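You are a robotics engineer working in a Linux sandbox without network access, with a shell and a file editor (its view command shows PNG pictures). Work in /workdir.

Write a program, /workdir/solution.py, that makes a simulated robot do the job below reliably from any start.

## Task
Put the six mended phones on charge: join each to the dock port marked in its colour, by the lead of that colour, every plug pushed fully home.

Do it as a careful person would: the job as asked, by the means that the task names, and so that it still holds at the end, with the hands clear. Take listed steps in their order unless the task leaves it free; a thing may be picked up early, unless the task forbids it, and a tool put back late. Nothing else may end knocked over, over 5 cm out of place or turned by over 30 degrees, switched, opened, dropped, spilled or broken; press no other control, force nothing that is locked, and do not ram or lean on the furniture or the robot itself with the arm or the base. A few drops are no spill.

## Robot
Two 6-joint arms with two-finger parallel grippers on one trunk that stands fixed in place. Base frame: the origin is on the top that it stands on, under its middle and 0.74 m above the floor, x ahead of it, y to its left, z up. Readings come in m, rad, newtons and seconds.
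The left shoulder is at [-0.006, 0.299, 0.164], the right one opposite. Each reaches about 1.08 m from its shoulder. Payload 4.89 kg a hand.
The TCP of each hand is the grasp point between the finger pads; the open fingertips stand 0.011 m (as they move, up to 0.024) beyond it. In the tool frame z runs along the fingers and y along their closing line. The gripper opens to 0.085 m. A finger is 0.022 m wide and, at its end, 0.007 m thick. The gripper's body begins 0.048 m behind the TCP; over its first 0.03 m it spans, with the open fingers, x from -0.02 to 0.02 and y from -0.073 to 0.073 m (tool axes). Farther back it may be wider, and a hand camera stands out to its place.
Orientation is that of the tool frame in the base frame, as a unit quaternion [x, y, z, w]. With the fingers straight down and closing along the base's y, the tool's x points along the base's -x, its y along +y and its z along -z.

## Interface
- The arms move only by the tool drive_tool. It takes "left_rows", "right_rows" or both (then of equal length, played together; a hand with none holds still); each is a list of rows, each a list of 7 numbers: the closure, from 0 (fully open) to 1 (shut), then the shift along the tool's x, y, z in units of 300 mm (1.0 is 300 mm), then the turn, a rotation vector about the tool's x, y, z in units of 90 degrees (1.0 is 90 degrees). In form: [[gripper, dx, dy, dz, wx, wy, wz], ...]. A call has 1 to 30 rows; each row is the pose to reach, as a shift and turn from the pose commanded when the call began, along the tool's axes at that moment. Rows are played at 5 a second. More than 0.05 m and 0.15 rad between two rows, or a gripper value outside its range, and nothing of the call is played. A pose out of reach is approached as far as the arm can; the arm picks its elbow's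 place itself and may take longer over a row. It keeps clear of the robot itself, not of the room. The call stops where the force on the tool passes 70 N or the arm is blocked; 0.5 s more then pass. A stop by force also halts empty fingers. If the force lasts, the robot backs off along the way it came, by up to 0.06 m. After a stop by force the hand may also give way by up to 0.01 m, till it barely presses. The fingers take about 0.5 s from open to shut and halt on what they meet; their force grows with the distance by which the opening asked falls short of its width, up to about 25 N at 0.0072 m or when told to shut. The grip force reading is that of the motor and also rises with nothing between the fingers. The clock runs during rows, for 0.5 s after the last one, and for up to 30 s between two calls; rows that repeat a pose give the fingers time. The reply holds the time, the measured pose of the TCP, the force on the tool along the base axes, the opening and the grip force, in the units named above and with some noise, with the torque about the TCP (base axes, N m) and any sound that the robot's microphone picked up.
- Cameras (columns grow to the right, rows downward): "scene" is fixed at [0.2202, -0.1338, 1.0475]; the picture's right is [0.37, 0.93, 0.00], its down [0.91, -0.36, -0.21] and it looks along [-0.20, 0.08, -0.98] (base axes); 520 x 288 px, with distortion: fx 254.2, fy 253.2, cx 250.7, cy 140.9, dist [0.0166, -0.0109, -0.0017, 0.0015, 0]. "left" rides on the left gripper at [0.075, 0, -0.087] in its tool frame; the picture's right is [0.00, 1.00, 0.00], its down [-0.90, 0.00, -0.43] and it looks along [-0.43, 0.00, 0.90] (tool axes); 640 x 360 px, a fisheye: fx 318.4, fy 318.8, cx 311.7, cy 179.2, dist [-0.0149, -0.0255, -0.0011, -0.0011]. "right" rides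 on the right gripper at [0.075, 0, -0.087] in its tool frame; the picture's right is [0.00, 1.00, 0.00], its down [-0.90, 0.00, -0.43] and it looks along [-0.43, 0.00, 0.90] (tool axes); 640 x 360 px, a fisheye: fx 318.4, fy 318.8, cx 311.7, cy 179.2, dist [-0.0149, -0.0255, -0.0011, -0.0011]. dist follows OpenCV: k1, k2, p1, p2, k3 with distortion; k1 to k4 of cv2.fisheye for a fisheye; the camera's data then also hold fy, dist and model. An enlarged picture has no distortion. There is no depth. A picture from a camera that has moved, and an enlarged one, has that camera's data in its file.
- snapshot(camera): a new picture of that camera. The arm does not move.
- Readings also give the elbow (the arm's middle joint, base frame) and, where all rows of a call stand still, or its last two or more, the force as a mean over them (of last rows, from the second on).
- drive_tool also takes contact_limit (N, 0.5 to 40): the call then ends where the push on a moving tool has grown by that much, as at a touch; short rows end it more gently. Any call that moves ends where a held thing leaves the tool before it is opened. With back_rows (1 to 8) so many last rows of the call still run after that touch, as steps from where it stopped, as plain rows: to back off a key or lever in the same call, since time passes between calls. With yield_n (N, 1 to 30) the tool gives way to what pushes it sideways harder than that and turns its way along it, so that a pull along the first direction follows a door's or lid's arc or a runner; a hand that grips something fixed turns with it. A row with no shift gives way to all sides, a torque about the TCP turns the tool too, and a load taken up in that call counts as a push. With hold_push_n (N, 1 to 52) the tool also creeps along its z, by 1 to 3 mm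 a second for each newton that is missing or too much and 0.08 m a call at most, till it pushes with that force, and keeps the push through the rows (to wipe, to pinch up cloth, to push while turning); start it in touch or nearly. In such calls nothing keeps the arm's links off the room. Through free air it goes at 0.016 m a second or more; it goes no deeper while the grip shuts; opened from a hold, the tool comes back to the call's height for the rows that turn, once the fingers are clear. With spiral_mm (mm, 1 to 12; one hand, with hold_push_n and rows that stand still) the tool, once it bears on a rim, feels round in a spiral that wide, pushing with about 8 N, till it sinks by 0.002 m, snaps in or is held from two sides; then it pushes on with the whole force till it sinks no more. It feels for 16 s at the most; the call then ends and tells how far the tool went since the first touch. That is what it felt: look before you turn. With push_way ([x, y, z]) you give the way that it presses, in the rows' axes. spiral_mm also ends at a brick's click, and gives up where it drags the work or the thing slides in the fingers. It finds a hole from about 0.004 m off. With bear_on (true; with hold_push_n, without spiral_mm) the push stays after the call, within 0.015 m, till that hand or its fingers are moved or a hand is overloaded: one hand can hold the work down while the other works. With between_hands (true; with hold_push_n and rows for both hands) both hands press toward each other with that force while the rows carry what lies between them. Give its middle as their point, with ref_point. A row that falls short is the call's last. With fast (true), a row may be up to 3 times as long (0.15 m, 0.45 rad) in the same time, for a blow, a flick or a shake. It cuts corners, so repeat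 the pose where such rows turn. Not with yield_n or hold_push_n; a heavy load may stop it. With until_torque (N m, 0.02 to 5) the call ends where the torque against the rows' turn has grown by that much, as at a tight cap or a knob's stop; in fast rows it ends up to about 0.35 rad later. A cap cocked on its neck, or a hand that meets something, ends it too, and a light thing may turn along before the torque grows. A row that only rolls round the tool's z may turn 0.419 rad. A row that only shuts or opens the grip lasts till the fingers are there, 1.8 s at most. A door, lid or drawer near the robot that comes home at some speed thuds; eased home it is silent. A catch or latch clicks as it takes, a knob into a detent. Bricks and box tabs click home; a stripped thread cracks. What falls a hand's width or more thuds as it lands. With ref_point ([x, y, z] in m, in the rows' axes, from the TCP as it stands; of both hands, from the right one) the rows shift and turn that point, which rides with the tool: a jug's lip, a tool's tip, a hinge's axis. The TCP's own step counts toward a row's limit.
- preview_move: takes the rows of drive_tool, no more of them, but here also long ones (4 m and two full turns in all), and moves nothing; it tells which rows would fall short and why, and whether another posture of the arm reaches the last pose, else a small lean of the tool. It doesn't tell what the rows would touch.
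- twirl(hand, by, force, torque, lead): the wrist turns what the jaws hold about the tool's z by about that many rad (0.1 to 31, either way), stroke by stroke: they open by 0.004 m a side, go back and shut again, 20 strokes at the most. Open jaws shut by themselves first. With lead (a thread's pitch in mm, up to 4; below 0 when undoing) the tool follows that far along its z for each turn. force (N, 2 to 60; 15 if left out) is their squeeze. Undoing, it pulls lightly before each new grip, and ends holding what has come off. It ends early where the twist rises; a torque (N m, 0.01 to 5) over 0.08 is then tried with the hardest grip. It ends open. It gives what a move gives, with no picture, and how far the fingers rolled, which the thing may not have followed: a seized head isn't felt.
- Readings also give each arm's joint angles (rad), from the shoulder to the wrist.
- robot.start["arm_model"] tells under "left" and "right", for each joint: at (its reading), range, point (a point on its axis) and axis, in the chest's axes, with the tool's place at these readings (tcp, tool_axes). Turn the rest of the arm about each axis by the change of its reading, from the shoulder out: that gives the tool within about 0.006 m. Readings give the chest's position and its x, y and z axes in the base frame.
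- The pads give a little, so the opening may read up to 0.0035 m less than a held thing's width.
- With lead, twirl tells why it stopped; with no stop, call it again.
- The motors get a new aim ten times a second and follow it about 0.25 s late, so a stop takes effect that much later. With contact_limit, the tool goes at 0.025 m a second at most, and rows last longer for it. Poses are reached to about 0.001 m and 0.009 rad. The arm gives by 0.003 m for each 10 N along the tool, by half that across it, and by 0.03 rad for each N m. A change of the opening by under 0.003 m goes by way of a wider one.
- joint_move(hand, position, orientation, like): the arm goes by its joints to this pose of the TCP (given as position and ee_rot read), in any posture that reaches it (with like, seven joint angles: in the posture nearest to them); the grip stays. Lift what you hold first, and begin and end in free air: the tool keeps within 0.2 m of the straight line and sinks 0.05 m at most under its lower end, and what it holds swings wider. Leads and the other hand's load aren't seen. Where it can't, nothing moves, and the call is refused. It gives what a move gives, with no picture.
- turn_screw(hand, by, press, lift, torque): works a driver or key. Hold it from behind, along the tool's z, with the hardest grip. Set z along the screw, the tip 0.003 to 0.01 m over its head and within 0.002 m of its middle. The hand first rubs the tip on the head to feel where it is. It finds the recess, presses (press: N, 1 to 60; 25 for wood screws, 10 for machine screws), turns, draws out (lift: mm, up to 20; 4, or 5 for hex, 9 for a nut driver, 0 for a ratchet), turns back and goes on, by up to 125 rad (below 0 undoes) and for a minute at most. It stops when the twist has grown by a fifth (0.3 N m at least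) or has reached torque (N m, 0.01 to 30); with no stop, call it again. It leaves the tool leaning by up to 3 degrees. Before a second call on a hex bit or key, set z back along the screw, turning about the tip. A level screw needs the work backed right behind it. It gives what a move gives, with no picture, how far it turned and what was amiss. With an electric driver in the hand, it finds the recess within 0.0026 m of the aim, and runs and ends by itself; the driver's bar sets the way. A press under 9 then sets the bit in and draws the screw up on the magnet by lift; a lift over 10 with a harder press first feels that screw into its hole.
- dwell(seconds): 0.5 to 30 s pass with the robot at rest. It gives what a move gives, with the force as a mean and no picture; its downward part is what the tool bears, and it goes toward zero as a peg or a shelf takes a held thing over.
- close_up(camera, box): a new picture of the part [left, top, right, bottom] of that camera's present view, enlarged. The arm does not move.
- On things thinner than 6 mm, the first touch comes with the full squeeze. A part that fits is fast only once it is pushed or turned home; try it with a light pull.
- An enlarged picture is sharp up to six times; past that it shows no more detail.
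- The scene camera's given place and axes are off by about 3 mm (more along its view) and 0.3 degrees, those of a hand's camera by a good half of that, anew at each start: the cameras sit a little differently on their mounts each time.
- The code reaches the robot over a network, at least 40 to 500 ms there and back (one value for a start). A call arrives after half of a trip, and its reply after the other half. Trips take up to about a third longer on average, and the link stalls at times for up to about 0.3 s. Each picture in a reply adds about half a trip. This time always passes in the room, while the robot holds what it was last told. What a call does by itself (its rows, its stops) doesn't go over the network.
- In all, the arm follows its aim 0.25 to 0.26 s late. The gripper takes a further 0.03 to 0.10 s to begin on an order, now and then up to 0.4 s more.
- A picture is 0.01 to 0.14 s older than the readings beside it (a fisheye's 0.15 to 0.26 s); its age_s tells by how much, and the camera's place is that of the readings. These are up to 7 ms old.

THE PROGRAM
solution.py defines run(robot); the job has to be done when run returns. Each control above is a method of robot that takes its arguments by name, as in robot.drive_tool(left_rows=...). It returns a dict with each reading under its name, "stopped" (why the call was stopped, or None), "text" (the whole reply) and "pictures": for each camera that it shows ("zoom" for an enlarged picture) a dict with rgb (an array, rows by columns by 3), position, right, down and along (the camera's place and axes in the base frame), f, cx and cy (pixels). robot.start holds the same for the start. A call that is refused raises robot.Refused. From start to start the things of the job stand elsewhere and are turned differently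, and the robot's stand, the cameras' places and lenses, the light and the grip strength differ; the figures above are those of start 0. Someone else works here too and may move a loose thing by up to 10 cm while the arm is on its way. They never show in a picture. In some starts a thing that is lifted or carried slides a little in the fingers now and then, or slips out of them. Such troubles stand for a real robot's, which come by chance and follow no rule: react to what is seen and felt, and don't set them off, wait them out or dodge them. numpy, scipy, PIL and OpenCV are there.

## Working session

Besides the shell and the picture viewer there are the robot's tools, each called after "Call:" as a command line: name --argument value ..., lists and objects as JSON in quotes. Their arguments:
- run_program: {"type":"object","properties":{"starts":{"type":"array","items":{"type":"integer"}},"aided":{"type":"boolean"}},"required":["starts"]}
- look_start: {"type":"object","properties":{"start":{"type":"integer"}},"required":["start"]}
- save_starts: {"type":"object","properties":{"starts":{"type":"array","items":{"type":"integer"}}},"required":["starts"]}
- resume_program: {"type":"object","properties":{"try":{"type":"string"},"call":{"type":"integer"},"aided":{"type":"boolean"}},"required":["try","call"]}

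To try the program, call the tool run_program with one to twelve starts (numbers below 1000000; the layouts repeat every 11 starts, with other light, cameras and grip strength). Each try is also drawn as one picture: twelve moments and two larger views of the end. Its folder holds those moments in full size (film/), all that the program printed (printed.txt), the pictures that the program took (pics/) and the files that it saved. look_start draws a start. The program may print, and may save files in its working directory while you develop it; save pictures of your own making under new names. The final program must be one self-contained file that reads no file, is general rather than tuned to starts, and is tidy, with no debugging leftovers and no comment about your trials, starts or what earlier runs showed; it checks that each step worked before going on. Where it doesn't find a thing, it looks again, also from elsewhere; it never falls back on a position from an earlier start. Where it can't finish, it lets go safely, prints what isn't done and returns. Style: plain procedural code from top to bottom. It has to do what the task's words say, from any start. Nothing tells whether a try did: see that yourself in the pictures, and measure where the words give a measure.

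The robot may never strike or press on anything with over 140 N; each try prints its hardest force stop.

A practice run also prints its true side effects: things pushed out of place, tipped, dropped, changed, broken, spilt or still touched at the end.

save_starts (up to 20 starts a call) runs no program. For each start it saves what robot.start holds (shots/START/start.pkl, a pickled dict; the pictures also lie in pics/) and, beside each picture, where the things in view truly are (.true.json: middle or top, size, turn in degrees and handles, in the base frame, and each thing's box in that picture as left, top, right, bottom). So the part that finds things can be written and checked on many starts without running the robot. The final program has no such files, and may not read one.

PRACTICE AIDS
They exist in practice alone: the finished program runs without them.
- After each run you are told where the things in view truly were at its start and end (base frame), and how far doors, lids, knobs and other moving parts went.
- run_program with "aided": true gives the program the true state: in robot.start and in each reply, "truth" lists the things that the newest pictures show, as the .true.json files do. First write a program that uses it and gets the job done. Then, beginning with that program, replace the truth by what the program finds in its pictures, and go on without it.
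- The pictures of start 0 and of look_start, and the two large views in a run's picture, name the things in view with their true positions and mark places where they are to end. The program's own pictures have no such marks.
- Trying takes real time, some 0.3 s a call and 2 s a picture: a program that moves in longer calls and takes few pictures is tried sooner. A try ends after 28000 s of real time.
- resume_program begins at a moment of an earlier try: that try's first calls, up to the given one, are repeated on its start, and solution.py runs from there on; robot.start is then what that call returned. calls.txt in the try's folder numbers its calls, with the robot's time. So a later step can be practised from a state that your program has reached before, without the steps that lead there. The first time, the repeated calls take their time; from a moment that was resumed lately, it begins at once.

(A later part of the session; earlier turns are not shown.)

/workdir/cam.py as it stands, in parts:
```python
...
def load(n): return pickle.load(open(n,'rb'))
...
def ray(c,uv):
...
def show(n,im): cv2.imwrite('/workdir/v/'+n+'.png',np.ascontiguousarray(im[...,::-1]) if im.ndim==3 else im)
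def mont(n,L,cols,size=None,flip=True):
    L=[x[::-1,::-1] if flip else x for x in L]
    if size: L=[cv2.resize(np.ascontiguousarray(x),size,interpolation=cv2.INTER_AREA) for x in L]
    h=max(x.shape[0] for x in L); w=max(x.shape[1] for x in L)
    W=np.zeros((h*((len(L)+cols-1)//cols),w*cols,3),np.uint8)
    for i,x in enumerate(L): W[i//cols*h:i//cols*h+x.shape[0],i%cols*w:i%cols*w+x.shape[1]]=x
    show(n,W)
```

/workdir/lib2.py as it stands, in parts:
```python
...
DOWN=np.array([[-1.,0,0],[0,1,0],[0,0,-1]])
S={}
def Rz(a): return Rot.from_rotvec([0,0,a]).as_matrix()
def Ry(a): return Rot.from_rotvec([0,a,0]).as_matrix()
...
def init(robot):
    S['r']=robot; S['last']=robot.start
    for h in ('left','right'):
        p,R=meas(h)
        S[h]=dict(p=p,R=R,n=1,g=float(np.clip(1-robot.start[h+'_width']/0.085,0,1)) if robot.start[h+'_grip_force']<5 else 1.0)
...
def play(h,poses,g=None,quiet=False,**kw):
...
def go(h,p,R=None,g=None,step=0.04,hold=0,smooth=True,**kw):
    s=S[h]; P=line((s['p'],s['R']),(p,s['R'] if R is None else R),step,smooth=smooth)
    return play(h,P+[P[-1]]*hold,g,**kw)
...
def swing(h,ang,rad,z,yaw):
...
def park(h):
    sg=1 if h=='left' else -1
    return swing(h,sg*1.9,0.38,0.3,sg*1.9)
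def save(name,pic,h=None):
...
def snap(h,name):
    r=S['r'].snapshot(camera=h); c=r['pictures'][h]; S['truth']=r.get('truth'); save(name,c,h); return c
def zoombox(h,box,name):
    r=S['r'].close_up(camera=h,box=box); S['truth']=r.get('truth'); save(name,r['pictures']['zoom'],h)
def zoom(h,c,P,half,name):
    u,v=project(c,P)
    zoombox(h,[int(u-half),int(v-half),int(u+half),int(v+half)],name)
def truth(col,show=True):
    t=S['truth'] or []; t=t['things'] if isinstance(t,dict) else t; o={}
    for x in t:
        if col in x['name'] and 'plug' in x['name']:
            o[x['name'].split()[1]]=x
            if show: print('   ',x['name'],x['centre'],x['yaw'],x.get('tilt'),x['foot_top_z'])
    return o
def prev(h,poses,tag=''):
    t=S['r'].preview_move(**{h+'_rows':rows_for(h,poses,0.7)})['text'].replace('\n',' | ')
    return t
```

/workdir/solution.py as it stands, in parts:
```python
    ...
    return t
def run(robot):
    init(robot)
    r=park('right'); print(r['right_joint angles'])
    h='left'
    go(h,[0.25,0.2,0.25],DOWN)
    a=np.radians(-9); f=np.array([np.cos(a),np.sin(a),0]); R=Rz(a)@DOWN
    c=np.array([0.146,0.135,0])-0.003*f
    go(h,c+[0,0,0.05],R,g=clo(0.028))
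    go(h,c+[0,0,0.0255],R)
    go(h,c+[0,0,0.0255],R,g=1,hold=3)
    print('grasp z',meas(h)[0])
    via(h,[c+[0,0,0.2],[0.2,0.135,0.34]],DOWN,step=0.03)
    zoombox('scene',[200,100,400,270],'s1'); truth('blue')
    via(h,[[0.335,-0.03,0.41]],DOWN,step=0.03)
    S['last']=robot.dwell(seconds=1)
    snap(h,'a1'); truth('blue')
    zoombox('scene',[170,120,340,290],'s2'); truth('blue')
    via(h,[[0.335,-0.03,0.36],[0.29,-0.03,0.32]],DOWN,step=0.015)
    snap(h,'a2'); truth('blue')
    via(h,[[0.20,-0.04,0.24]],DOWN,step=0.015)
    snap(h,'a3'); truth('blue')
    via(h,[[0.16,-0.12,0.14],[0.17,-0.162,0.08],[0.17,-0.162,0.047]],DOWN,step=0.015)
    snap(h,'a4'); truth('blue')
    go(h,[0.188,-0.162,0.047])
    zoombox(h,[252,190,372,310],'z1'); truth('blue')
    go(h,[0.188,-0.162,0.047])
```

Call:
run_program --starts '[0]' --aided true

```text
start 0: the program crashed; ended at 15 s after 11 calls; force stops 1, the hardest at 70 N; side effects: cd blue lead large is still touched; picture: runs/007_start0/film.png
truly, at the start (base frame, m): red charging lead middle [0.084, 0.049, 0.002]; red small plug middle [0.171, 0.055, 0.004], turned -101.0 degrees; red large plug middle [0.162, 0.01, 0.005], turned -101.0 degrees; yellow charging lead middle [0.062, 0.281, 0.002]; yellow small plug middle [0.15, 0.274, 0.004], turned -109.0 degrees; yellow large plug middle [0.134, 0.231, 0.005], turned -109.0 degrees; green charging lead middle [0.1, -0.173, 0.002]; green small plug middle [0.166, -0.121, 0.004], turned -61.0 degrees; green large plug middle [0.189, -0.161, 0.005], turned -61.0 degrees; blue charging lead middle [0.067, 0.172, 0.002]; blue small plug middle [0.154, 0.18, 0.004], turned -99.0 degrees; blue large plug middle [0.146, 0.135, 0.005],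 turned -99.0 degrees; white charging lead middle [0.029, -0.268, 0.002]; white small plug middle [0.095, -0.211, 0.004], turned -65.0 degrees; white large plug middle [0.115, -0.253, 0.005], turned -65.0 degrees; purple charging lead middle [0.057, -0.07, 0.002]
truly, at the end (base frame, m): red charging lead middle [0.084, 0.049, 0.002]; red small plug middle [0.171, 0.055, 0.004], turned -101.0 degrees; red large plug middle [0.162, 0.01, 0.005], turned -101.0 degrees; yellow charging lead middle [0.062, 0.281, 0.002]; yellow small plug middle [0.15, 0.274, 0.004], turned -109.0 degrees; yellow large plug middle [0.134, 0.231, 0.005], turned -109.0 degrees; green charging lead middle [0.1, -0.173, 0.002]; green small plug middle [0.166, -0.121, 0.004], turned -61.0 degrees; green large plug middle [0.189, -0.161, 0.005], turned -61.0 degrees; blue charging lead middle [0.262, -0.037, 0.28]; blue small plug middle [0.253, -0.01, 0.136], turned 63.0 degrees; blue large plug middle [0.335, -0.032, 0.388], turned -90.0 degrees; white charging lead middle [0.029, -0.268, 0.002]; white small plug middle [0.095, -0.211, 0.004], turned -65.0 degrees; white large plug middle [0.115, -0.253, 0.005], turned -65.0 degrees; purple charging lead middle [0.057, -0.07, 0.002]
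go right [-0.0629 -0.7796  0.3   ] err [513.  459.2  68.4] [-4.  -1.6 98.6] F [-0.1, 0.6, -0.2] M [0.02, -0.06, 0.0] w 0.0851 0.2 stopped in row 5 (right hand): the force on the tool passed  t 1.5 real 0.9 ['stops so far: 1, the hardest at 70 N']
[-0.079, -0.297, 0.0, 1.784, 1.548, 1.587, 0.098]
go left [0.25 0.2  0.25] err [ 0.1 -0.3 -0.4] [-0.1 -0.1  0.1] F [-0.4, 0.4, 0.3] M [-0.01, 0.01, 0.0] w 0.0852 0.0  t 3.5 real 1.3 ['stops so far: 1, the hardest at 70 N']
go left [0.143  0.1355 0.05  ] err [ 0.1 -0.9 -0.6] [ 0.   0.2 -0.1] F [-0.6, 0.7, 0.0] M [-0.01, 0.02, 0.0] w 0.0285 0.0  t 6.0 real 1.8 ['stops so far: 1, the hardest at 70 N']
go left [0.143  0.1355 0.0255] err [-0.6 -1.  -1.5] [-0.  -0.1 -0.1] F [-0.2, 0.1, -0.7] M [0.0, -0.01, -0.02] w 0.0285 0.1  t 6.8 real 1.0 ['stops so far: 1, the hardest at 70 N']
go left [0.143  0.1355 0.0255] err [-0.1  0.  -0.3] [-0.  -0.2 -0.1] F [0.1, 0.0, -0.9] M [0.0, -0.03, 0.01] w 0.0159 24.8  t 8.2 real 1.2 ['stops so far: 1, the hardest at 70 N']
grasp z [0.1429 0.1355 0.0252]
go left [0.2   0.135 0.34 ] err [1.5 3.5 2.3] [ 0.   0.2 -0.1] F [1.4, -0.1, -0.9] M [0.03, 0.01, 0.01] w 0.0159 25.0  t 11.1 real 4.5 ['stops so far: 1, the hardest at 70 N']
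    blue small plug [0.108, 0.137, 0.071] 65.0 4 [0.053, 0.09]
    blue large plug [0.205, 0.138, 0.321] -90.0 89 [0.317, 0.326]
go left [ 0.335 -0.03   0.41 ] err [-3.  -2.5 -1.7] [ 0.1  0.1 -0.1] F [-0.7, -1.0, -0.4] M [-0.02, 0.02, -0.02] w 0.0159 24.3  t 13.4 real 3.5 ['stops so far: 1, the hardest at 70 N']
    blue small plug [0.252, -0.009, 0.137] 63.0 8 [0.118, 0.156]
    blue large plug [0.335, -0.032, 0.388] -90.0 89 [0.383, 0.393]
Traceback (most recent call last):
  File "solution.py", line 109, in run
    zoombox('scene',[170,120,340,290],'s2'); truth('blue')
    ~~~~~~~^^^^^^^^^^^^^^^^^^^^^^^^^^^^^^^^
  File "solution.py", line 79, in zoombox
    r=S['r'].close_up(camera=h,box=box); S['truth']=r.get('truth'); save(name,r['pictures']['zoom'],h)
Refused: 290 is not a number from 0 to 288
```

```bash
cd /workdir; python3 - <<'EOF'
s=open('lib2.py').read()
s=s.replace("    return swing(h,sg*1.9,0.38,0.3,sg*1.9)","    go(h,[0.3,sg*0.2,0.3],DOWN)\n    return swing(h,sg*1.9,0.32,0.3,sg*1.9)")
open('lib2.py','w').write(s)
t=open('solution.py').read(); t=t[t.index('def run(robot)'):].replace('340,290','338,288').replace("[0.335,-0.03,0.41]","[0.37,-0.05,0.39]").replace("[[0.335,-0.03,0.36],[0.29,-0.03,0.32]]","[[0.37,-0.05,0.335],[0.32,-0.05,0.30]]").replace('[0.20,-0.04,0.24]','[0.22,-0.06,0.22]')
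open('solution.py','w').write(s+t)
EOF
```

```text
(no output)
```

Call:
run_program --starts '[0]' --aided true

```text
start 0: the program ran to its end; ended at 32 s after 21 calls; force stops 0; side effects: cd blue lead large is still touched; picture: runs/008_start0/film.png
truly, at the start (base frame, m): red charging lead middle [0.084, 0.049, 0.002]; red small plug middle [0.171, 0.055, 0.004], turned -101.0 degrees; red large plug middle [0.162, 0.01, 0.005], turned -101.0 degrees; yellow charging lead middle [0.062, 0.281, 0.002]; yellow small plug middle [0.15, 0.274, 0.004], turned -109.0 degrees; yellow large plug middle [0.134, 0.231, 0.005], turned -109.0 degrees; green charging lead middle [0.1, -0.173, 0.002]; green small plug middle [0.166, -0.121, 0.004], turned -61.0 degrees; green large plug middle [0.189, -0.161, 0.005], turned -61.0 degrees; blue charging lead middle [0.067, 0.172, 0.002]; blue small plug middle [0.154, 0.18, 0.004], turned -99.0 degrees; blue large plug middle [0.146, 0.135, 0.005], turned -99.0 degrees; white charging lead middle [0.029, -0.268, 0.002]; white small plug middle [0.095, -0.211, 0.004], turned -65.0 degrees; white large plug middle [0.115, -0.253, 0.005], turned -65.0 degrees; purple charging lead middle [0.057, -0.07, 0.002]
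truly, at the end (base frame, m): red charging lead middle [0.084, 0.049, 0.002]; red small plug middle [0.171, 0.055, 0.004], turned -101.0 degrees; red large plug middle [0.162, 0.01, 0.005], turned -101.0 degrees; yellow charging lead middle [0.062, 0.281, 0.002]; green charging lead middle [0.1, -0.173, 0.002]; green small plug middle [0.166, -0.121, 0.004], turned -61.0 degrees; green large plug middle [0.189, -0.161, 0.005], turned -61.0 degrees; blue charging lead middle [0.099, -0.125, 0.009]; blue small plug middle [0.166, -0.056, 0.004], turned -66.0 degrees; blue large plug middle [0.192, -0.162, 0.027], turned -90.0 degrees; white charging lead middle [0.029, -0.268, 0.002]; white small plug middle [0.095, -0.211, 0.004], turned -65.0 degrees; white large plug middle [0.115, -0.253, 0.005], turned -65.0 degrees; purple charging lead middle [0.057, -0.07, 0.002]; purple small plug middle [0.137, -0.034, 0.004], turned -81.0 degrees; purple large plug middle [0.145, -0.079, 0.005], turned -81.0 degrees
0.431]
go left [0.25 0.2  0.25] err [-1.2 -1.3 -1.5] [-0.1 -0.1  0.1] F [-0.1, 0.4, -0.3] M [0.01, -0.01, 0.02] w 0.0852 0.0  t 9.7 real 1.8 []
go left [0.143  0.1355 0.05  ] err [0.5 1.  0.7] [0.5 0.1 0.1] F [-0.3, -0.1, 0.6] M [0.02, 0.02, 0.0] w 0.0282 0.1  t 12.2 real 1.4 []
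go left [0.143  0.1355 0.0255] err [-0.8  0.2  1.1] [-0.4 -0.1 -0.1] F [-0.5, -0.1, -0.7] M [0.0, 0.03, 0.04] w 0.0282 0.1  t 13.0 real 0.5 []
go left [0.143  0.1355 0.0255] err [-0.1  0.2 -0.4] [-0.4 -0.1 -0.1] F [0.3, -0.2, 0.0] M [0.01, -0.04, -0.01] w 0.0161 24.4  t 14.4 real 1.6 []
grasp z [0.1429 0.1357 0.0251]
go left [0.2   0.135 0.34 ] err [-1.   1.8 -0.7] [-0.1 -0.   0. ] F [-0.3, 0.0, 0.2] M [-0.06, 0.0, -0.01] w 0.0161 24.4  t 17.4 real 3.9 []
    blue small plug [0.106, 0.137, 0.068] 63.0 4 [0.049, 0.086]
    blue large plug [0.202, 0.137, 0.318] -90.0 90 [0.314, 0.323]
go left [ 0.37 -0.05  0.39] err [ 1.1  0.9 -0.2] [ 0.1  0.  -0. ] F [-0.8, -0.2, 0.2] M [0.02, 0.02, 0.02] w 0.0161 24.6  t 19.8 real 3.0 []
    blue small plug [0.289, -0.042, 0.116] 68.0 4 [0.097, 0.135]
    blue large plug [0.374, -0.049, 0.369] -90.0 90 [0.365, 0.374]
    blue small plug [0.289, -0.041, 0.116] 68.0 4 [0.097, 0.135]
    blue large plug [0.374, -0.049, 0.369] -90.0 90 [0.365, 0.374]
go left [ 0.32 -0.05  0.3 ] err [-0.3 -2.6 -1.2] [-0.  -0.1 -0. ] F [-0.1, -0.2, -0.4] M [-0.04, 0.02, -0.01] w 0.0161 24.8  t 23.9 real 2.8 []
    blue small plug [0.284, -0.036, 0.091] 36.0 43 [0.073, 0.109]
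    blue large plug [0.323, -0.052, 0.279] -90.0 90 [0.274, 0.283]
go left [ 0.22 -0.06  0.22] err [-0.3 -1.   3.2] [-0. -0.  0.] F [-1.2, 0.2, 0.1] M [-0.05, 0.02, -0.01] w 0.0161 25.1  t 26.4 real 3.0 []
    blue small plug [0.274, -0.032, 0.082] -67.0 87 [0.075, 0.089]
    blue large plug [0.223, -0.061, 0.202] -90.0 90 [0.198, 0.207]
go left [ 0.17  -0.162  0.047] err [-0.2  0.5 -1.6] [0. 0. 0.] F [0.3, 0.2, 0.2] M [-0.02, 0.01, -0.03] w 0.0161 25.2  t 30.2 real 4.6 []
    blue small plug [0.166, -0.056, 0.004] -65.0 89 [0.0, 0.007]
    blue large plug [0.173, -0.161, 0.025] -90.0 89 [0.02, 0.03]
go left [ 0.188 -0.162  0.047] err [ 0.8  0.6 -0.2] [0. 0. 0.] F [0.1, 0.4, -0.8] M [-0.02, -0.01, 0.03] w 0.0161 24.6  t 31.1 real 1.1 []
    blue small plug [0.166, -0.056, 0.004] -66.0 89 [0.0, 0.007]
    blue large plug [0.192, -0.161, 0.026] -90.0 89 [0.021, 0.031]
go left [ 0.188 -0.162  0.047] err [ 0.7 -0.2  0.7] [0. 0. 0.] F [0.3, 0.1, -0.1] M [0.01, 0.0, 0.02] w 0.0161 25.1  t 32.0 real 1.0 []
```

```bash
cd /workdir; head -3 runs/008_start0/printed.txt | cut -c1-200; python3 -c "
from cam import *
d='runs/008_start0/'
L=[load(d+n+'.pkl')['rgb'] for n in ['a1','a2','a3','a4']]
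a=np.vstack([np.hstack([L[1],L[0]]),np.hstack([L[3],L[2]])][::-1])[::-1,::-1]
b=np.hstack([load(d+'z1.pkl')['rgb'][::-1,::-1],cv2.resize(load(d+'s2.pkl')['rgb'],(640,640))])
show('a',np.vstack([a,b]))
"
```

```text
go right [ 0.3 -0.2  0.3] err [-0.2 -0.1  0.5] [ 0.1 -0.1 -0. ] F [-0.4, 0.3, 0.5] M [0.01, 0.02, -0.01] w 0.0851 0.1  t 1.8 real 1.1 []
go right [-0.0435 -0.7228  0.3   ] err [ 0.1 -1.1 -3. ] [-0.1  0.1  0.1] F [0.5, 0.0, -0.3] M [0.03, 0.0, 0.01] w 0.0851 0.1  t 7.7 real 3.3 []
[-2.328, -0.49, 0.0, 2.061, 1.573, 1.571, -0.431]
```

View /workdir/v/a.png

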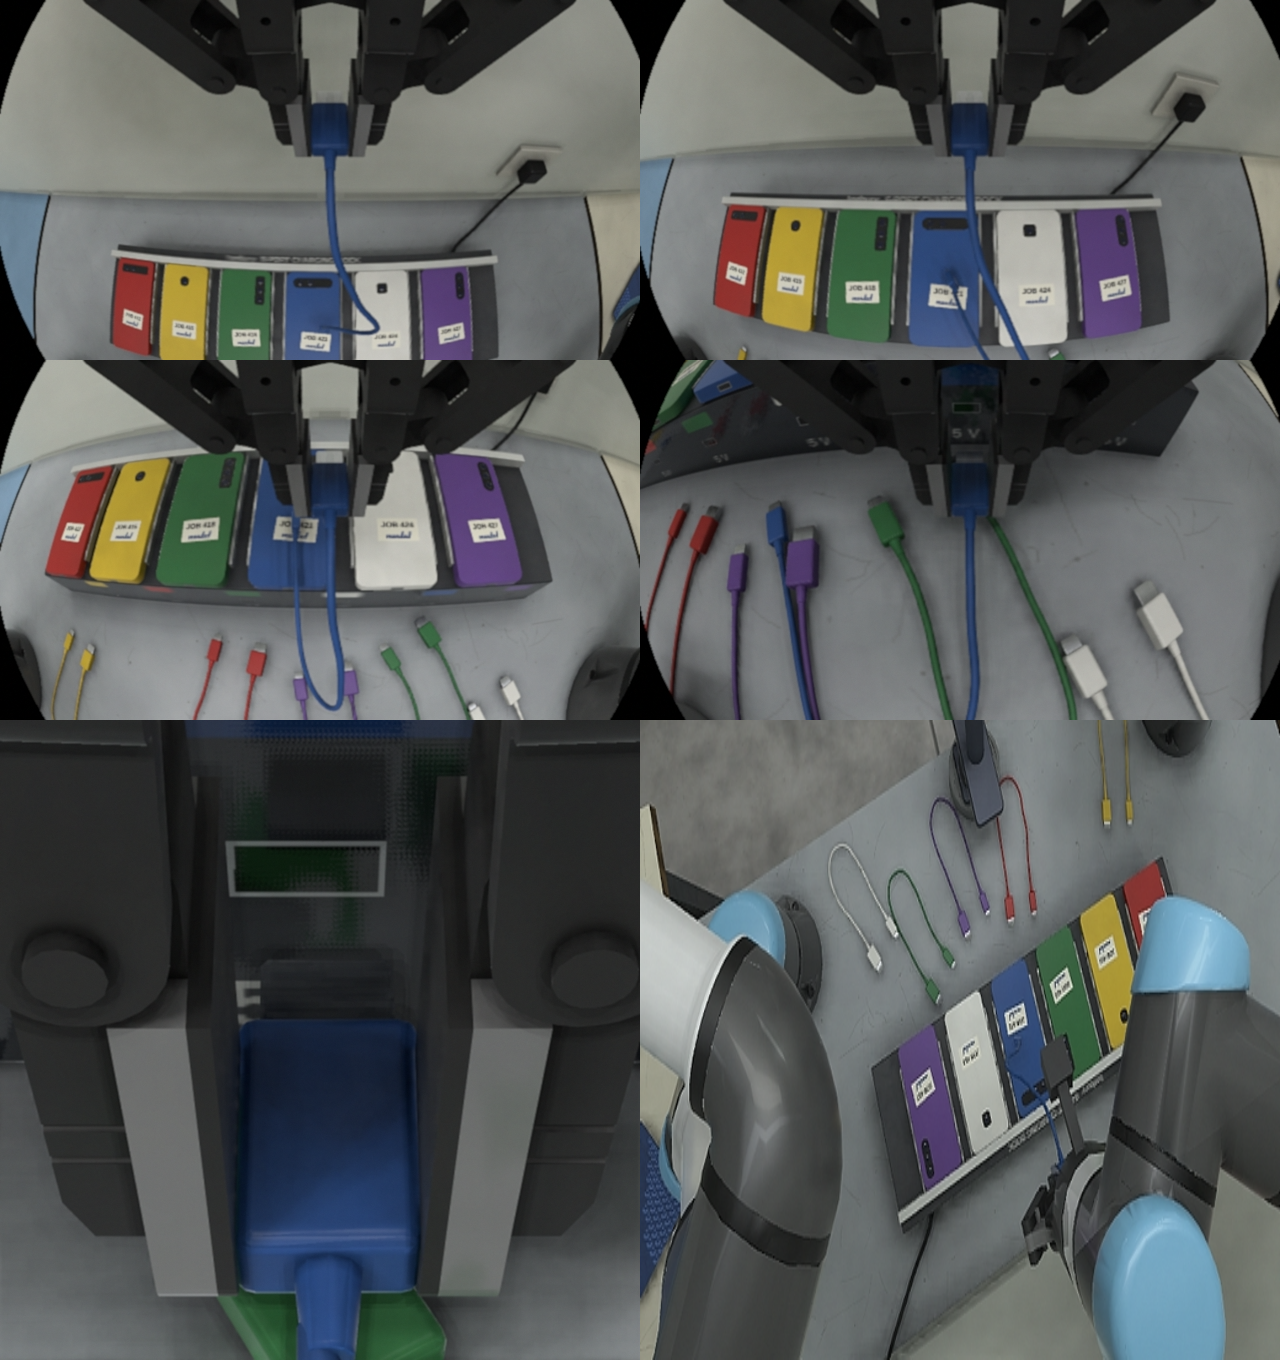

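```bash
cd /workdir; tail -3 runs/008_start0/calls.txt; python3 -c "
from cam import *
c=load('runs/008_start0/z1.pkl'); print({k:v for k,v in c.items() if k not in('rgb','truth')})
f=lambda x,y:(639-x,639-(y-720))
def onx(uv,x):
    d=ray(c,uv); return c['position']+d*(x-c['position'][0])/d[0]
def onz(uv,z):
    d=ray(c,uv); return c['position']+d*(z-c['position'][2])/d[2]
for x in (0.2195,0.222,0.225):
  P=np.array([onx(f(*p),x) for p in [(226,842),(385,842),(231,896),(385,896)]]); print(x,P.mean(0),P[0]-P[1],P[0]-P[2])
for p in [(241,1021),(415,1021),(328,1021),(328,1240)]: print(onz(f(*p),0.0305))
"
cat lib2.py > solution.py; cat >> solution.py <<'EOF'
def run(robot):
    init(robot)
    h='left'
    go(h,[0.188,-0.160,0.0465],DOWN)
    go(h,[0.190,-0.160,0.0465],DOWN)
    for x in np.arange(0.192,0.213,0.001):
        r=play(h,[(np.array([x,-0.160,0.0465]),DOWN)]*3)
        if abs(r['left_force'][0])>22: break
    zoombox(h,[252,190,372,310],'z1'); truth('blue')
    x=S[h]['p'][0]
    for k in range(1,9):
        r=play(h,[(np.array([x-0.001*k,-0.160,0.0465]),DOWN)]*3)
    zoombox(h,[252,190,372,310],'z2'); truth('blue')
EOF
```

```text
19 31.1 s drive_tool
20 31.2 s close_up
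21 32.0 s drive_tool
{'position': array([ 0.1134, -0.1609,  0.1335]), 'right': array([-0.0022,  1.    ,  0.0013]), 'down': array([0.903 , 0.0015, 0.4296]), 'along': array([ 0.4296,  0.0021, -0.903 ]), 'f': 1565.6, 'cx': 318.4, 'cy': -53.3, 'age_s': 0.234, 'tcp': array([ 0.1888, -0.1614,  0.0468]), 'R': array([[-1.,  0.,  0.],
       [ 0.,  1.,  0.],
       [ 0.,  0., -1.]]), 'width': 0.0161}
0.2195 [ 0.2195     -0.15926309  0.02576466] [ 0.00000000e+00  1.42063861e-02 -1.22901746e-05] [-2.77555756e-17  9.56771537e-05  6.63345630e-03]
0.222 [ 0.222      -0.15922452  0.02322613] [ 2.77555756e-17  1.45411266e-02 -1.25797640e-05] [0.00000000e+00 9.79315636e-05 6.78975828e-03]
0.225 [ 0.225      -0.15917823  0.02017989] [ 2.77555756e-17  1.49428152e-02 -1.29272713e-05] [0.         0.00010064 0.00697732]
[ 0.19822512 -0.153997    0.0305    ]
[ 0.19824137 -0.16838469  0.0305    ]
[ 0.19823325 -0.1611915   0.0305    ]
[ 0.17707199 -0.16119628  0.0305    ]
```

Call:
resume_program --try "008_start0" --call 21 --aided true

```text
start 0: the program ran to its end; ended at 58 s after 25 calls; force stops 0; side effects: cd blue lead large is still touched; picture: runs/009_start0/film.png
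truly, at the start (base frame, m): red charging lead middle [0.084, 0.049, 0.002]; red small plug middle [0.171, 0.055, 0.004], turned -101.0 degrees; red large plug middle [0.162, 0.01, 0.005], turned -101.0 degrees; yellow charging lead middle [0.062, 0.281, 0.002]; yellow small plug middle [0.15, 0.274, 0.004], turned -109.0 degrees; yellow large plug middle [0.134, 0.231, 0.005], turned -109.0 degrees; green charging lead middle [0.1, -0.173, 0.002]; green small plug middle [0.166, -0.121, 0.004], turned -61.0 degrees; green large plug middle [0.189, -0.161, 0.005], turned -61.0 degrees; blue charging lead middle [0.067, 0.172, 0.002]; blue small plug middle [0.154, 0.18, 0.004], turned -99.0 degrees; blue large plug middle [0.146, 0.135, 0.005], turned -99.0 degrees; white charging lead middle [0.029, -0.268, 0.002]; white small plug middle [0.095, -0.211, 0.004], turned -65.0 degrees; white large plug middle [0.115, -0.253, 0.005], turned -65.0 degrees; purple charging lead middle [0.057, -0.07, 0.002]
truly, at the end (base frame, m): red charging lead middle [0.084, 0.049, 0.002]; red small plug middle [0.171, 0.055, 0.004], turned -101.0 degrees; red large plug middle [0.162, 0.01, 0.005], turned -101.0 degrees; yellow charging lead middle [0.062, 0.281, 0.002]; yellow small plug middle [0.15, 0.274, 0.004], turned -109.0 degrees; yellow large plug middle [0.134, 0.231, 0.005], turned -109.0 degrees; green charging lead middle [0.1, -0.173, 0.002]; green small plug middle [0.166, -0.121, 0.004], turned -61.0 degrees; green large plug middle [0.189, -0.161, 0.005], turned -61.0 degrees; blue charging lead middle [0.103, -0.126, 0.009]; blue small plug middle [0.166, -0.055, 0.004], turned -66.0 degrees; blue large plug middle [0.199, -0.16, 0.027], turned -90.0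 degrees; white charging lead middle [0.029, -0.268, 0.002]; white small plug middle [0.095, -0.211, 0.004], turned -65.0 degrees; white large plug middle [0.115, -0.253, 0.005], turned -65.0 degrees; purple charging lead middle [0.057, -0.07, 0.002]
.0, -0.03] w 0.0162 25.5  t 40.5 real 1.0 []
go left [ 0.198  -0.16    0.0465] err [-1.7 -0.8 -0.1] [0.  0.2 0. ] F [-3.1, -0.7, 1.2] M [-0.02, 0.06, -0.01] w 0.0162 24.7  t 41.7 real 0.9 []
go left [ 0.199  -0.16    0.0465] err [-2.4 -0.8  0.4] [0.  0.5 0. ] F [-6.2, -0.7, -1.1] M [-0.03, 0.13, -0.03] w 0.0162 24.6  t 42.8 real 0.9 []
go left [ 0.2    -0.16    0.0465] err [-3.4 -1.5  0.1] [0.1 0.5 0. ] F [-8.8, 1.8, 0.1] M [0.03, 0.15, 0.04] w 0.0162 24.8  t 44.0 real 1.5 []
go left [ 0.201  -0.16    0.0465] err [-4.2 -1.3 -0.1] [ 0.   0.7 -0.1] F [-12.1, -0.9, 1.1] M [-0.02, 0.24, -0.03] w 0.0162 24.8  t 45.2 real 0.9 []
go left [ 0.202  -0.16    0.0465] err [-5.1 -1.2  0. ] [ 0.1  0.9 -0.1] F [-15.3, -0.2, -0.2] M [-0.03, 0.35, 0.01] w 0.0162 24.8  t 46.3 real 0.8 []
go left [ 0.203  -0.16    0.0465] err [-6.1 -0.7 -0.4] [ 0.   1.  -0.2] F [-19.2, -1.1, 1.8] M [-0.05, 0.37, 0.0] w 0.0162 24.4  t 47.5 real 0.9 []
go left [ 0.204  -0.16    0.0465] err [-7.  -0.5 -0.7] [ 0.1  1.3 -0.2] F [-22.8, -0.3, 0.9] M [-0.01, 0.44, -0.01] w 0.0162 24.6  t 48.7 real 1.1 []
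    blue small plug [0.166, -0.055, 0.004] -66.0 89 [0.0, 0.008]
    blue large plug [0.2, -0.161, 0.025] -90.0 88 [0.02, 0.03]
go left [ 0.203  -0.16    0.0465] err [-6.  -0.6 -0.9] [ 0.1  1.  -0.1] F [-18.1, 0.3, 0.2] M [0.02, 0.4, 0.02] w 0.0162 24.9  t 49.9 real 0.9 []
go left [ 0.202  -0.16    0.0465] err [-5.1 -0.4 -0.8] [ 0.1  0.9 -0.1] F [-15.9, 0.2, -1.2] M [0.02, 0.33, -0.03] w 0.0162 25.0  t 51.1 real 0.7 []
go left [ 0.201  -0.16    0.0465] err [-4.  -0.3 -0.6] [ 0.   0.7 -0.1] F [-13.0, -0.5, 0.2] M [-0.02, 0.33, -0.02] w 0.0162 24.8  t 52.3 real 0.9 []
go left [ 0.2    -0.16    0.0465] err [-3.2 -0.3 -0.4] [0.1 0.5 0. ] F [-9.6, -0.6, -0.3] M [0.01, 0.22, -0.02] w 0.0162 24.9  t 53.4 real 0.9 []
go left [ 0.199  -0.16    0.0465] err [-2.3 -0.7 -0.1] [0.1 0.3 0. ] F [-6.0, 1.8, -1.7] M [0.02, 0.11, 0.02] w 0.0162 24.7  t 54.6 real 0.9 []
go left [ 0.198  -0.16    0.0465] err [-1.6 -0.9  0.9] [0. 0. 0.] F [-0.6, 0.3, -0.2] M [0.01, 0.06, -0.02] w 0.0162 25.2  t 55.8 real 1.4 []
go left [ 0.197  -0.16    0.0465] err [-0.6 -0.9  1. ] [0. 0. 0.] F [-1.1, 0.1, -0.1] M [-0.01, 0.06, 0.01] w 0.0162 25.0  t 56.9 real 0.7 []
go left [ 0.196  -0.16    0.0465] err [-0.4 -0.3  0.8] [0. 0. 0.] F [-0.2, -0.8, 0.1] M [0.04, -0.04, -0.02] w 0.0162 25.3  t 58.1 real 0.8 []
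    blue small plug [0.166, -0.055, 0.004] -66.0 89 [0.0, 0.008]
    blue large plug [0.199, -0.16, 0.027] -90.0 89 [0.022, 0.031]
```

```bash
cd /workdir; cat lib2.py > solution.py; cat >> solution.py <<'EOF'
def run(robot):
    init(robot)
    park('right')
    h='left'
    go(h,[0.25,0.0,0.3],DOWN)
    out={}
    for yaw in (0,-35,35,180):
        R=Rz(np.radians(yaw if yaw<180 else -179))@DOWN
        print('yaw',yaw)
        ys=[-0.45,-0.38,-0.32,-0.28,-0.22,-0.16,-0.1,-0.05,0,0.05,0.1,0.15,0.19,0.23,0.27,0.31,0.36,0.44] if yaw==0 else [-0.32,-0.28,-0.22,-0.16,-0.1,-0.05,0,0.05,0.1,0.15,0.19,0.23,0.27]
        print('     ',' '.join('%5.2f'%y for y in ys))
        for x in ([0.04,0.07,0.1,0.13,0.17,0.21,0.27,0.32] if yaw==0 else [0.04,0.08,0.12,0.18]):
            line_=''
            for y in ys:
                if abs(y)>0.33 and x<0.2: line_+='     -'; continue
                t=prev(h,[(np.array([0.25,0,0.3]),R),(np.array([max(x,0.2),y,0.3]),R),(np.array([x,y,0.12]),R),(np.array([x,y,0.024]),R)])
                out[yaw,x,y]=t
                c='ok' if 'every row' in t else ''.join(ch for ch in t.split('(')[0] if ch.isdigit())+('b' if 'body' in t else 'o' if 'other arm' in t else 'r')+('*' if 'another posture' in t else '')
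                line_+='%6s'%c
            print('%.2f'%x,line_)
    pickle.dump(out,open('prev.pkl','wb'))
    # overview
    R=Ry(np.radians(15))@DOWN
    go(h,[0.2,0.0,0.3],R,hold=1)
    c=snap(h,'o0')
    zoombox(h,[60,10,260,210],'o1'); zoombox(h,[212,10,412,210],'o2'); zoombox(h,[364,10,564,210],'o3')
    # calibration views of a port
    P=np.array([0.2205,0.103,0.03])
    for i,(yaw,pitch,d) in enumerate([(0,0,0.16),(35,0,0.16),(-35,0,0.16),(0,-20,0.16),(0,20,0.2),(0,-10,0.22)]):
        R=Rz(np.radians(yaw))@Ry(np.radians(pitch))@DOWN
        a=np.radians(30); p=P-R@(np.array([0.075,0,-0.087])+d*np.array([-np.sin(a),0,np.cos(a)]))
        p[2]=max(p[2],0.1)
        go(h,p,R,hold=2)
        c=snap(h,'f%d'%i); zoom(h,c,P,36,'c%d'%i)
EOF
```

```text
(no output)
```

Call:
run_program --starts '[0]' --aided true

```text
start 0: the program ran to its end; ended at 45 s after 306 calls; force stops 0; side effects: none; picture: runs/010_start0/film.png
truly, at the start (base frame, m): red charging lead middle [0.084, 0.049, 0.002]; red small plug middle [0.171, 0.055, 0.004], turned -101.0 degrees; red large plug middle [0.162, 0.01, 0.005], turned -101.0 degrees; yellow charging lead middle [0.062, 0.281, 0.002]; yellow small plug middle [0.15, 0.274, 0.004], turned -109.0 degrees; yellow large plug middle [0.134, 0.231, 0.005], turned -109.0 degrees; green charging lead middle [0.1, -0.173, 0.002]; green small plug middle [0.166, -0.121, 0.004], turned -61.0 degrees; green large plug middle [0.189, -0.161, 0.005], turned -61.0 degrees; blue charging lead middle [0.067, 0.172, 0.002]; blue small plug middle [0.154, 0.18, 0.004], turned -99.0 degrees; blue large plug middle [0.146, 0.135, 0.005], turned -99.0 degrees; white charging lead middle [0.029, -0.268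, 0.002]; white small plug middle [0.095, -0.211, 0.004], turned -65.0 degrees; white large plug middle [0.115, -0.253, 0.005], turned -65.0 degrees; purple charging lead middle [0.057, -0.07, 0.002]
truly, at the end (base frame, m): red charging lead middle [0.084, 0.049, 0.002]; red small plug middle [0.171, 0.055, 0.004], turned -101.0 degrees; red large plug middle [0.162, 0.01, 0.005], turned -101.0 degrees; yellow charging lead middle [0.062, 0.281, 0.002]; yellow small plug middle [0.15, 0.274, 0.004], turned -109.0 degrees; yellow large plug middle [0.134, 0.231, 0.005], turned -109.0 degrees; green charging lead middle [0.1, -0.173, 0.002]; green small plug middle [0.166, -0.121, 0.004], turned -61.0 degrees; green large plug middle [0.189, -0.161, 0.005], turned -61.0 degrees; blue charging lead middle [0.067, 0.172, 0.002]; blue small plug middle [0.154, 0.18, 0.004], turned -99.0 degrees; blue large plug middle [0.146, 0.135, 0.005], turned -99.0 degrees; white charging lead middle [0.029, -0.268, 0.002]; white small plug middle [0.095, -0.211, 0.004], turned -65.0 degrees; white large plug middle [0.115, -0.253, 0.005], turned -65.0 degrees; purple charging lead middle [0.057, -0.07, 0.002]
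 34b  234b
0.27   234o 234o* 234o* 234o* 234o*    ok    ok    ok    ok    ok    ok    ok    ok    ok    ok    4b    4b    4b
0.32  234o* 234o* 234o* 234o*    ok    ok    ok    ok    ok    ok    ok    ok    ok    ok    ok    ok    ok    ok
yaw -35
      -0.32 -0.28 -0.22 -0.16 -0.10 -0.05  0.00  0.05  0.10  0.15  0.19  0.23  0.27
0.04   234o  234o 234o*    ok    ok   34b    4b   34b    ok    ok    4b   34b   34b
0.08   234o  234o 234o*    ok    ok    4b    ok    4b    ok    ok    4b   34b   34b
0.12   234o  234o 234o*    ok    ok    ok    ok    ok    ok    ok    4b   34b   34b
0.18   234o 234o* 234o*    ok    ok    ok    ok    ok    ok    ok    ok    4b   34b
yaw 35
      -0.32 -0.28 -0.22 -0.16 -0.10 -0.05  0.00  0.05  0.10  0.15  0.19  0.23  0.27
0.04   234o  234o 234o*    ok    4b   34b    4b   34b    ok    ok    4b   34b   34b
0.08   234o  234o 234o*    ok    ok    4b    ok    4b    ok    ok    4b   34b   34b
0.12   234o 234o* 234o*    ok    ok    ok    ok    ok    ok    ok    4b  34b*   34b
0.18   234o 234o* 234o*    ok    ok    ok    ok    ok    ok    ok    ok    4b    4b
yaw 180
      -0.32 -0.28 -0.22 -0.16 -0.10 -0.05  0.00  0.05  0.10  0.15  0.19  0.23  0.27
0.04   234o  234o 234o*    ok    4b    4b   34b    4b    ok    ok    4b  34b*   34b
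0.08   234o  234o 234o*    ok    ok    ok    ok    ok    ok    ok    4b   4b*   34b
0.12   234o  234o 234o*    ok    ok    ok    ok    ok    ok    ok    4b   4b*   34b
0.18  234o* 234o* 234o*    ok    ok    ok    ok    ok    ok    ok    ok    4b   4b*
go left [0.2 0.  0.3] err [0.2 0.5 0.4] [-0.  -0.1 -0. ] F [0.5, 0.6, -0.1] M [-0.02, 0.02, -0.01] w 0.0852 0.1  t 26.6 real 1.0 []
go left [0.2155 0.103  0.1   ] err [-1.2  1.3  1.3] [ 0.1 -0.1 -0. ] F [-0.4, 0.5, 0.2] M [-0.03, 0.0, 0.01] w 0.0852 0.1  t 29.8 real 1.8 []
go left [0.2164 0.1001 0.1   ] err [1.8 0.6 0. ] [-0.2  0.3 -0.1] F [0.0, -0.6, 0.5] M [-0.05, -0.01, 0.0] w 0.0852 0.1  t 32.5 real 1.5 []
go left [0.2164 0.1059 0.1   ] err [ 0.7 -0.4  0. ] [-0.1  0.3  0.1] F [0.4, -0.4, 0.3] M [-0.01, 0.03, -0.03] w 0.0852 0.0  t 36.7 real 2.7 []
go left [0.1982 0.103  0.1   ] err [0.5 0.7 0.5] [ 0.1 -0.1 -0.3] F [1.2, 0.4, 1.0] M [0.0, -0.01, -0.04] w 0.0852 0.0  t 39.6 real 2.1 []
go left [0.2265 0.103  0.1196] err [-0.2 -0.8 -1.6] [-0.2 -0.2  0. ] F [-1.2, 0.2, 0.2] M [0.02, 0.03, 0.0] w 0.0852 0.1  t 42.6 real 1.8 []
go left [0.1681 0.103  0.1259] err [0.2 0.5 0.3] [-0.1  0.2  0.2] F [0.4, 0.0, 0.2] M [0.01, -0.01, -0.02] w 0.0852 0.1  t 45.2 real 1.6 []
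```

```bash
cd /workdir; sed -n 3,13p runs/010_start0/printed.txt; python3 -c "
from cam import *
d='runs/010_start0/'
o=load(d+'prev.pkl')
for k in [(0,0.1,-0.22),(0,0.21,-0.22),(0,0.21,-0.32),(0,0.21,0.23),(0,0.17,0.23),(0,0.21,0.27),(0,0.1,0.19),(0,0.27,0.36),(35,0.12,0.23)]: print(k,o[k])
mont('a',[load(d+n+'.pkl')['rgb'] for n in ['o3','o2','o1']],3)
mont('b',[load(d+'c%d.pkl'%i)['rgb'] for i in range(6)],3,(400,400))
print([(load(d+n+'.pkl')['f'],load(d+n+'.pkl')['rgb'].shape) for n in ['o1','o2','o3']])
"
```

```text
go left [0.25 0.   0.3 ] err [-1.6 -1.6 -1.7] [ 0.  -0.1  0.1] F [-0.1, 0.4, -0.3] M [0.01, -0.01, 0.02] w 0.0852 0.0  t 9.1 real 1.6 []
yaw 0
      -0.45 -0.38 -0.32 -0.28 -0.22 -0.16 -0.10 -0.05  0.00  0.05  0.10  0.15  0.19  0.23  0.27  0.31  0.36  0.44
0.04      -     -  234o  234o 234o*    ok    4b    4b   34b    4b    ok    ok    4b  34b*   34b   34b     -     -
0.07      -     -  234o  234o 234o*    ok    ok    ok   34b    ok    ok    ok    4b    4b   34b   34b     -     -
0.10      -     -  234o  234o 234o*    ok    ok    ok    4b    ok    ok    ok    4b   34b   34b   34b     -     -
0.13      -     -  234o  234o 234o*    ok    ok    ok    ok    ok    ok    ok    4b   34b   34b   34b     -     -
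0.17      -     - 234o* 234o* 234o*    ok    ok    ok    ok    ok    ok    ok    ok    4b   34b   34b     -     -
0.21   234o  234o 234o* 234o* 234o*    ok    ok    ok    ok    ok    ok    ok    ok    4b    4b   34b   34b  234b
0.27   234o 234o* 234o* 234o* 234o*    ok    ok    ok    ok    ok    ok    ok    ok    ok    ok    4b    4b    4b
0.32  234o* 234o* 234o* 234o*    ok    ok    ok    ok    ok    ok    ok    ok    ok    ok    ok    ok    ok    ok
(0, 0.1, -0.22) left hand would fall short: row 2, 3, 4 (row 2: the arm would meet the other arm; short by 0.046 m and 0.0 rad; another posture of the arm reaches the last pose)
(0, 0.21, -0.22) left hand would fall short: row 2, 3, 4 (row 2: the arm would meet the other arm; short by 0.048 m and 0.0 rad; another posture of the arm reaches the last pose)
(0, 0.21, -0.32) left hand would fall short: row 2, 3, 4 (row 2: the arm would meet the other arm; short by 0.149 m and 0.0 rad; another posture of the arm reaches the last pose)
(0, 0.21, 0.23) left hand would fall short: row 4 (row 4: the arm would meet the robot's body; short by 0.01 m and 0.0 rad; no clear posture reaches the last pose from here; it does with the tool turned by [0.0, 0.262, 0.0] rad about the base axes)
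(0, 0.17, 0.23) left hand would fall short: row 4 (row 4: the arm would meet the robot's body; short by 0.059 m and 0.0 rad; no clear posture reaches the last pose from here; it does with the tool turned by [0.0, 0.262, 0.0] rad about the base axes)
(0, 0.21, 0.27) left hand would fall short: row 4 (row 4: the arm would meet the robot's body; short by 0.092 m and 0.0 rad; no clear posture reaches the last pose from here; it does with the tool turned by [0.0, 0.262, 0.0] rad about the base axes)
(0, 0.1, 0.19) left hand would fall short: row 4 (row 4: the arm would meet the robot's body; short by 0.021 m and 0.0 rad; no clear posture reaches the last pose from here; it does with the tool turned by [0.0, 0.262, 0.0] rad about the base axes)
(0, 0.27, 0.36) left hand would fall short: row 4 (row 4: the arm would meet the robot's body; short by 0.047 m and 0.0 rad; no clear posture reaches the last pose from here; it does with the tool turned by [-0.192, 0.192, 0.0] rad about the base axes)
(35, 0.12, 0.23) left hand would fall short: row 3, 4 (row 3: the arm would meet the robot's body; short by 0.028 m and 0.0 rad; another posture of the arm reaches the last pose)
[(576.5, (640, 640, 3)), (875.1, (640, 640, 3)), (574.1, (640, 640, 3))]
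```

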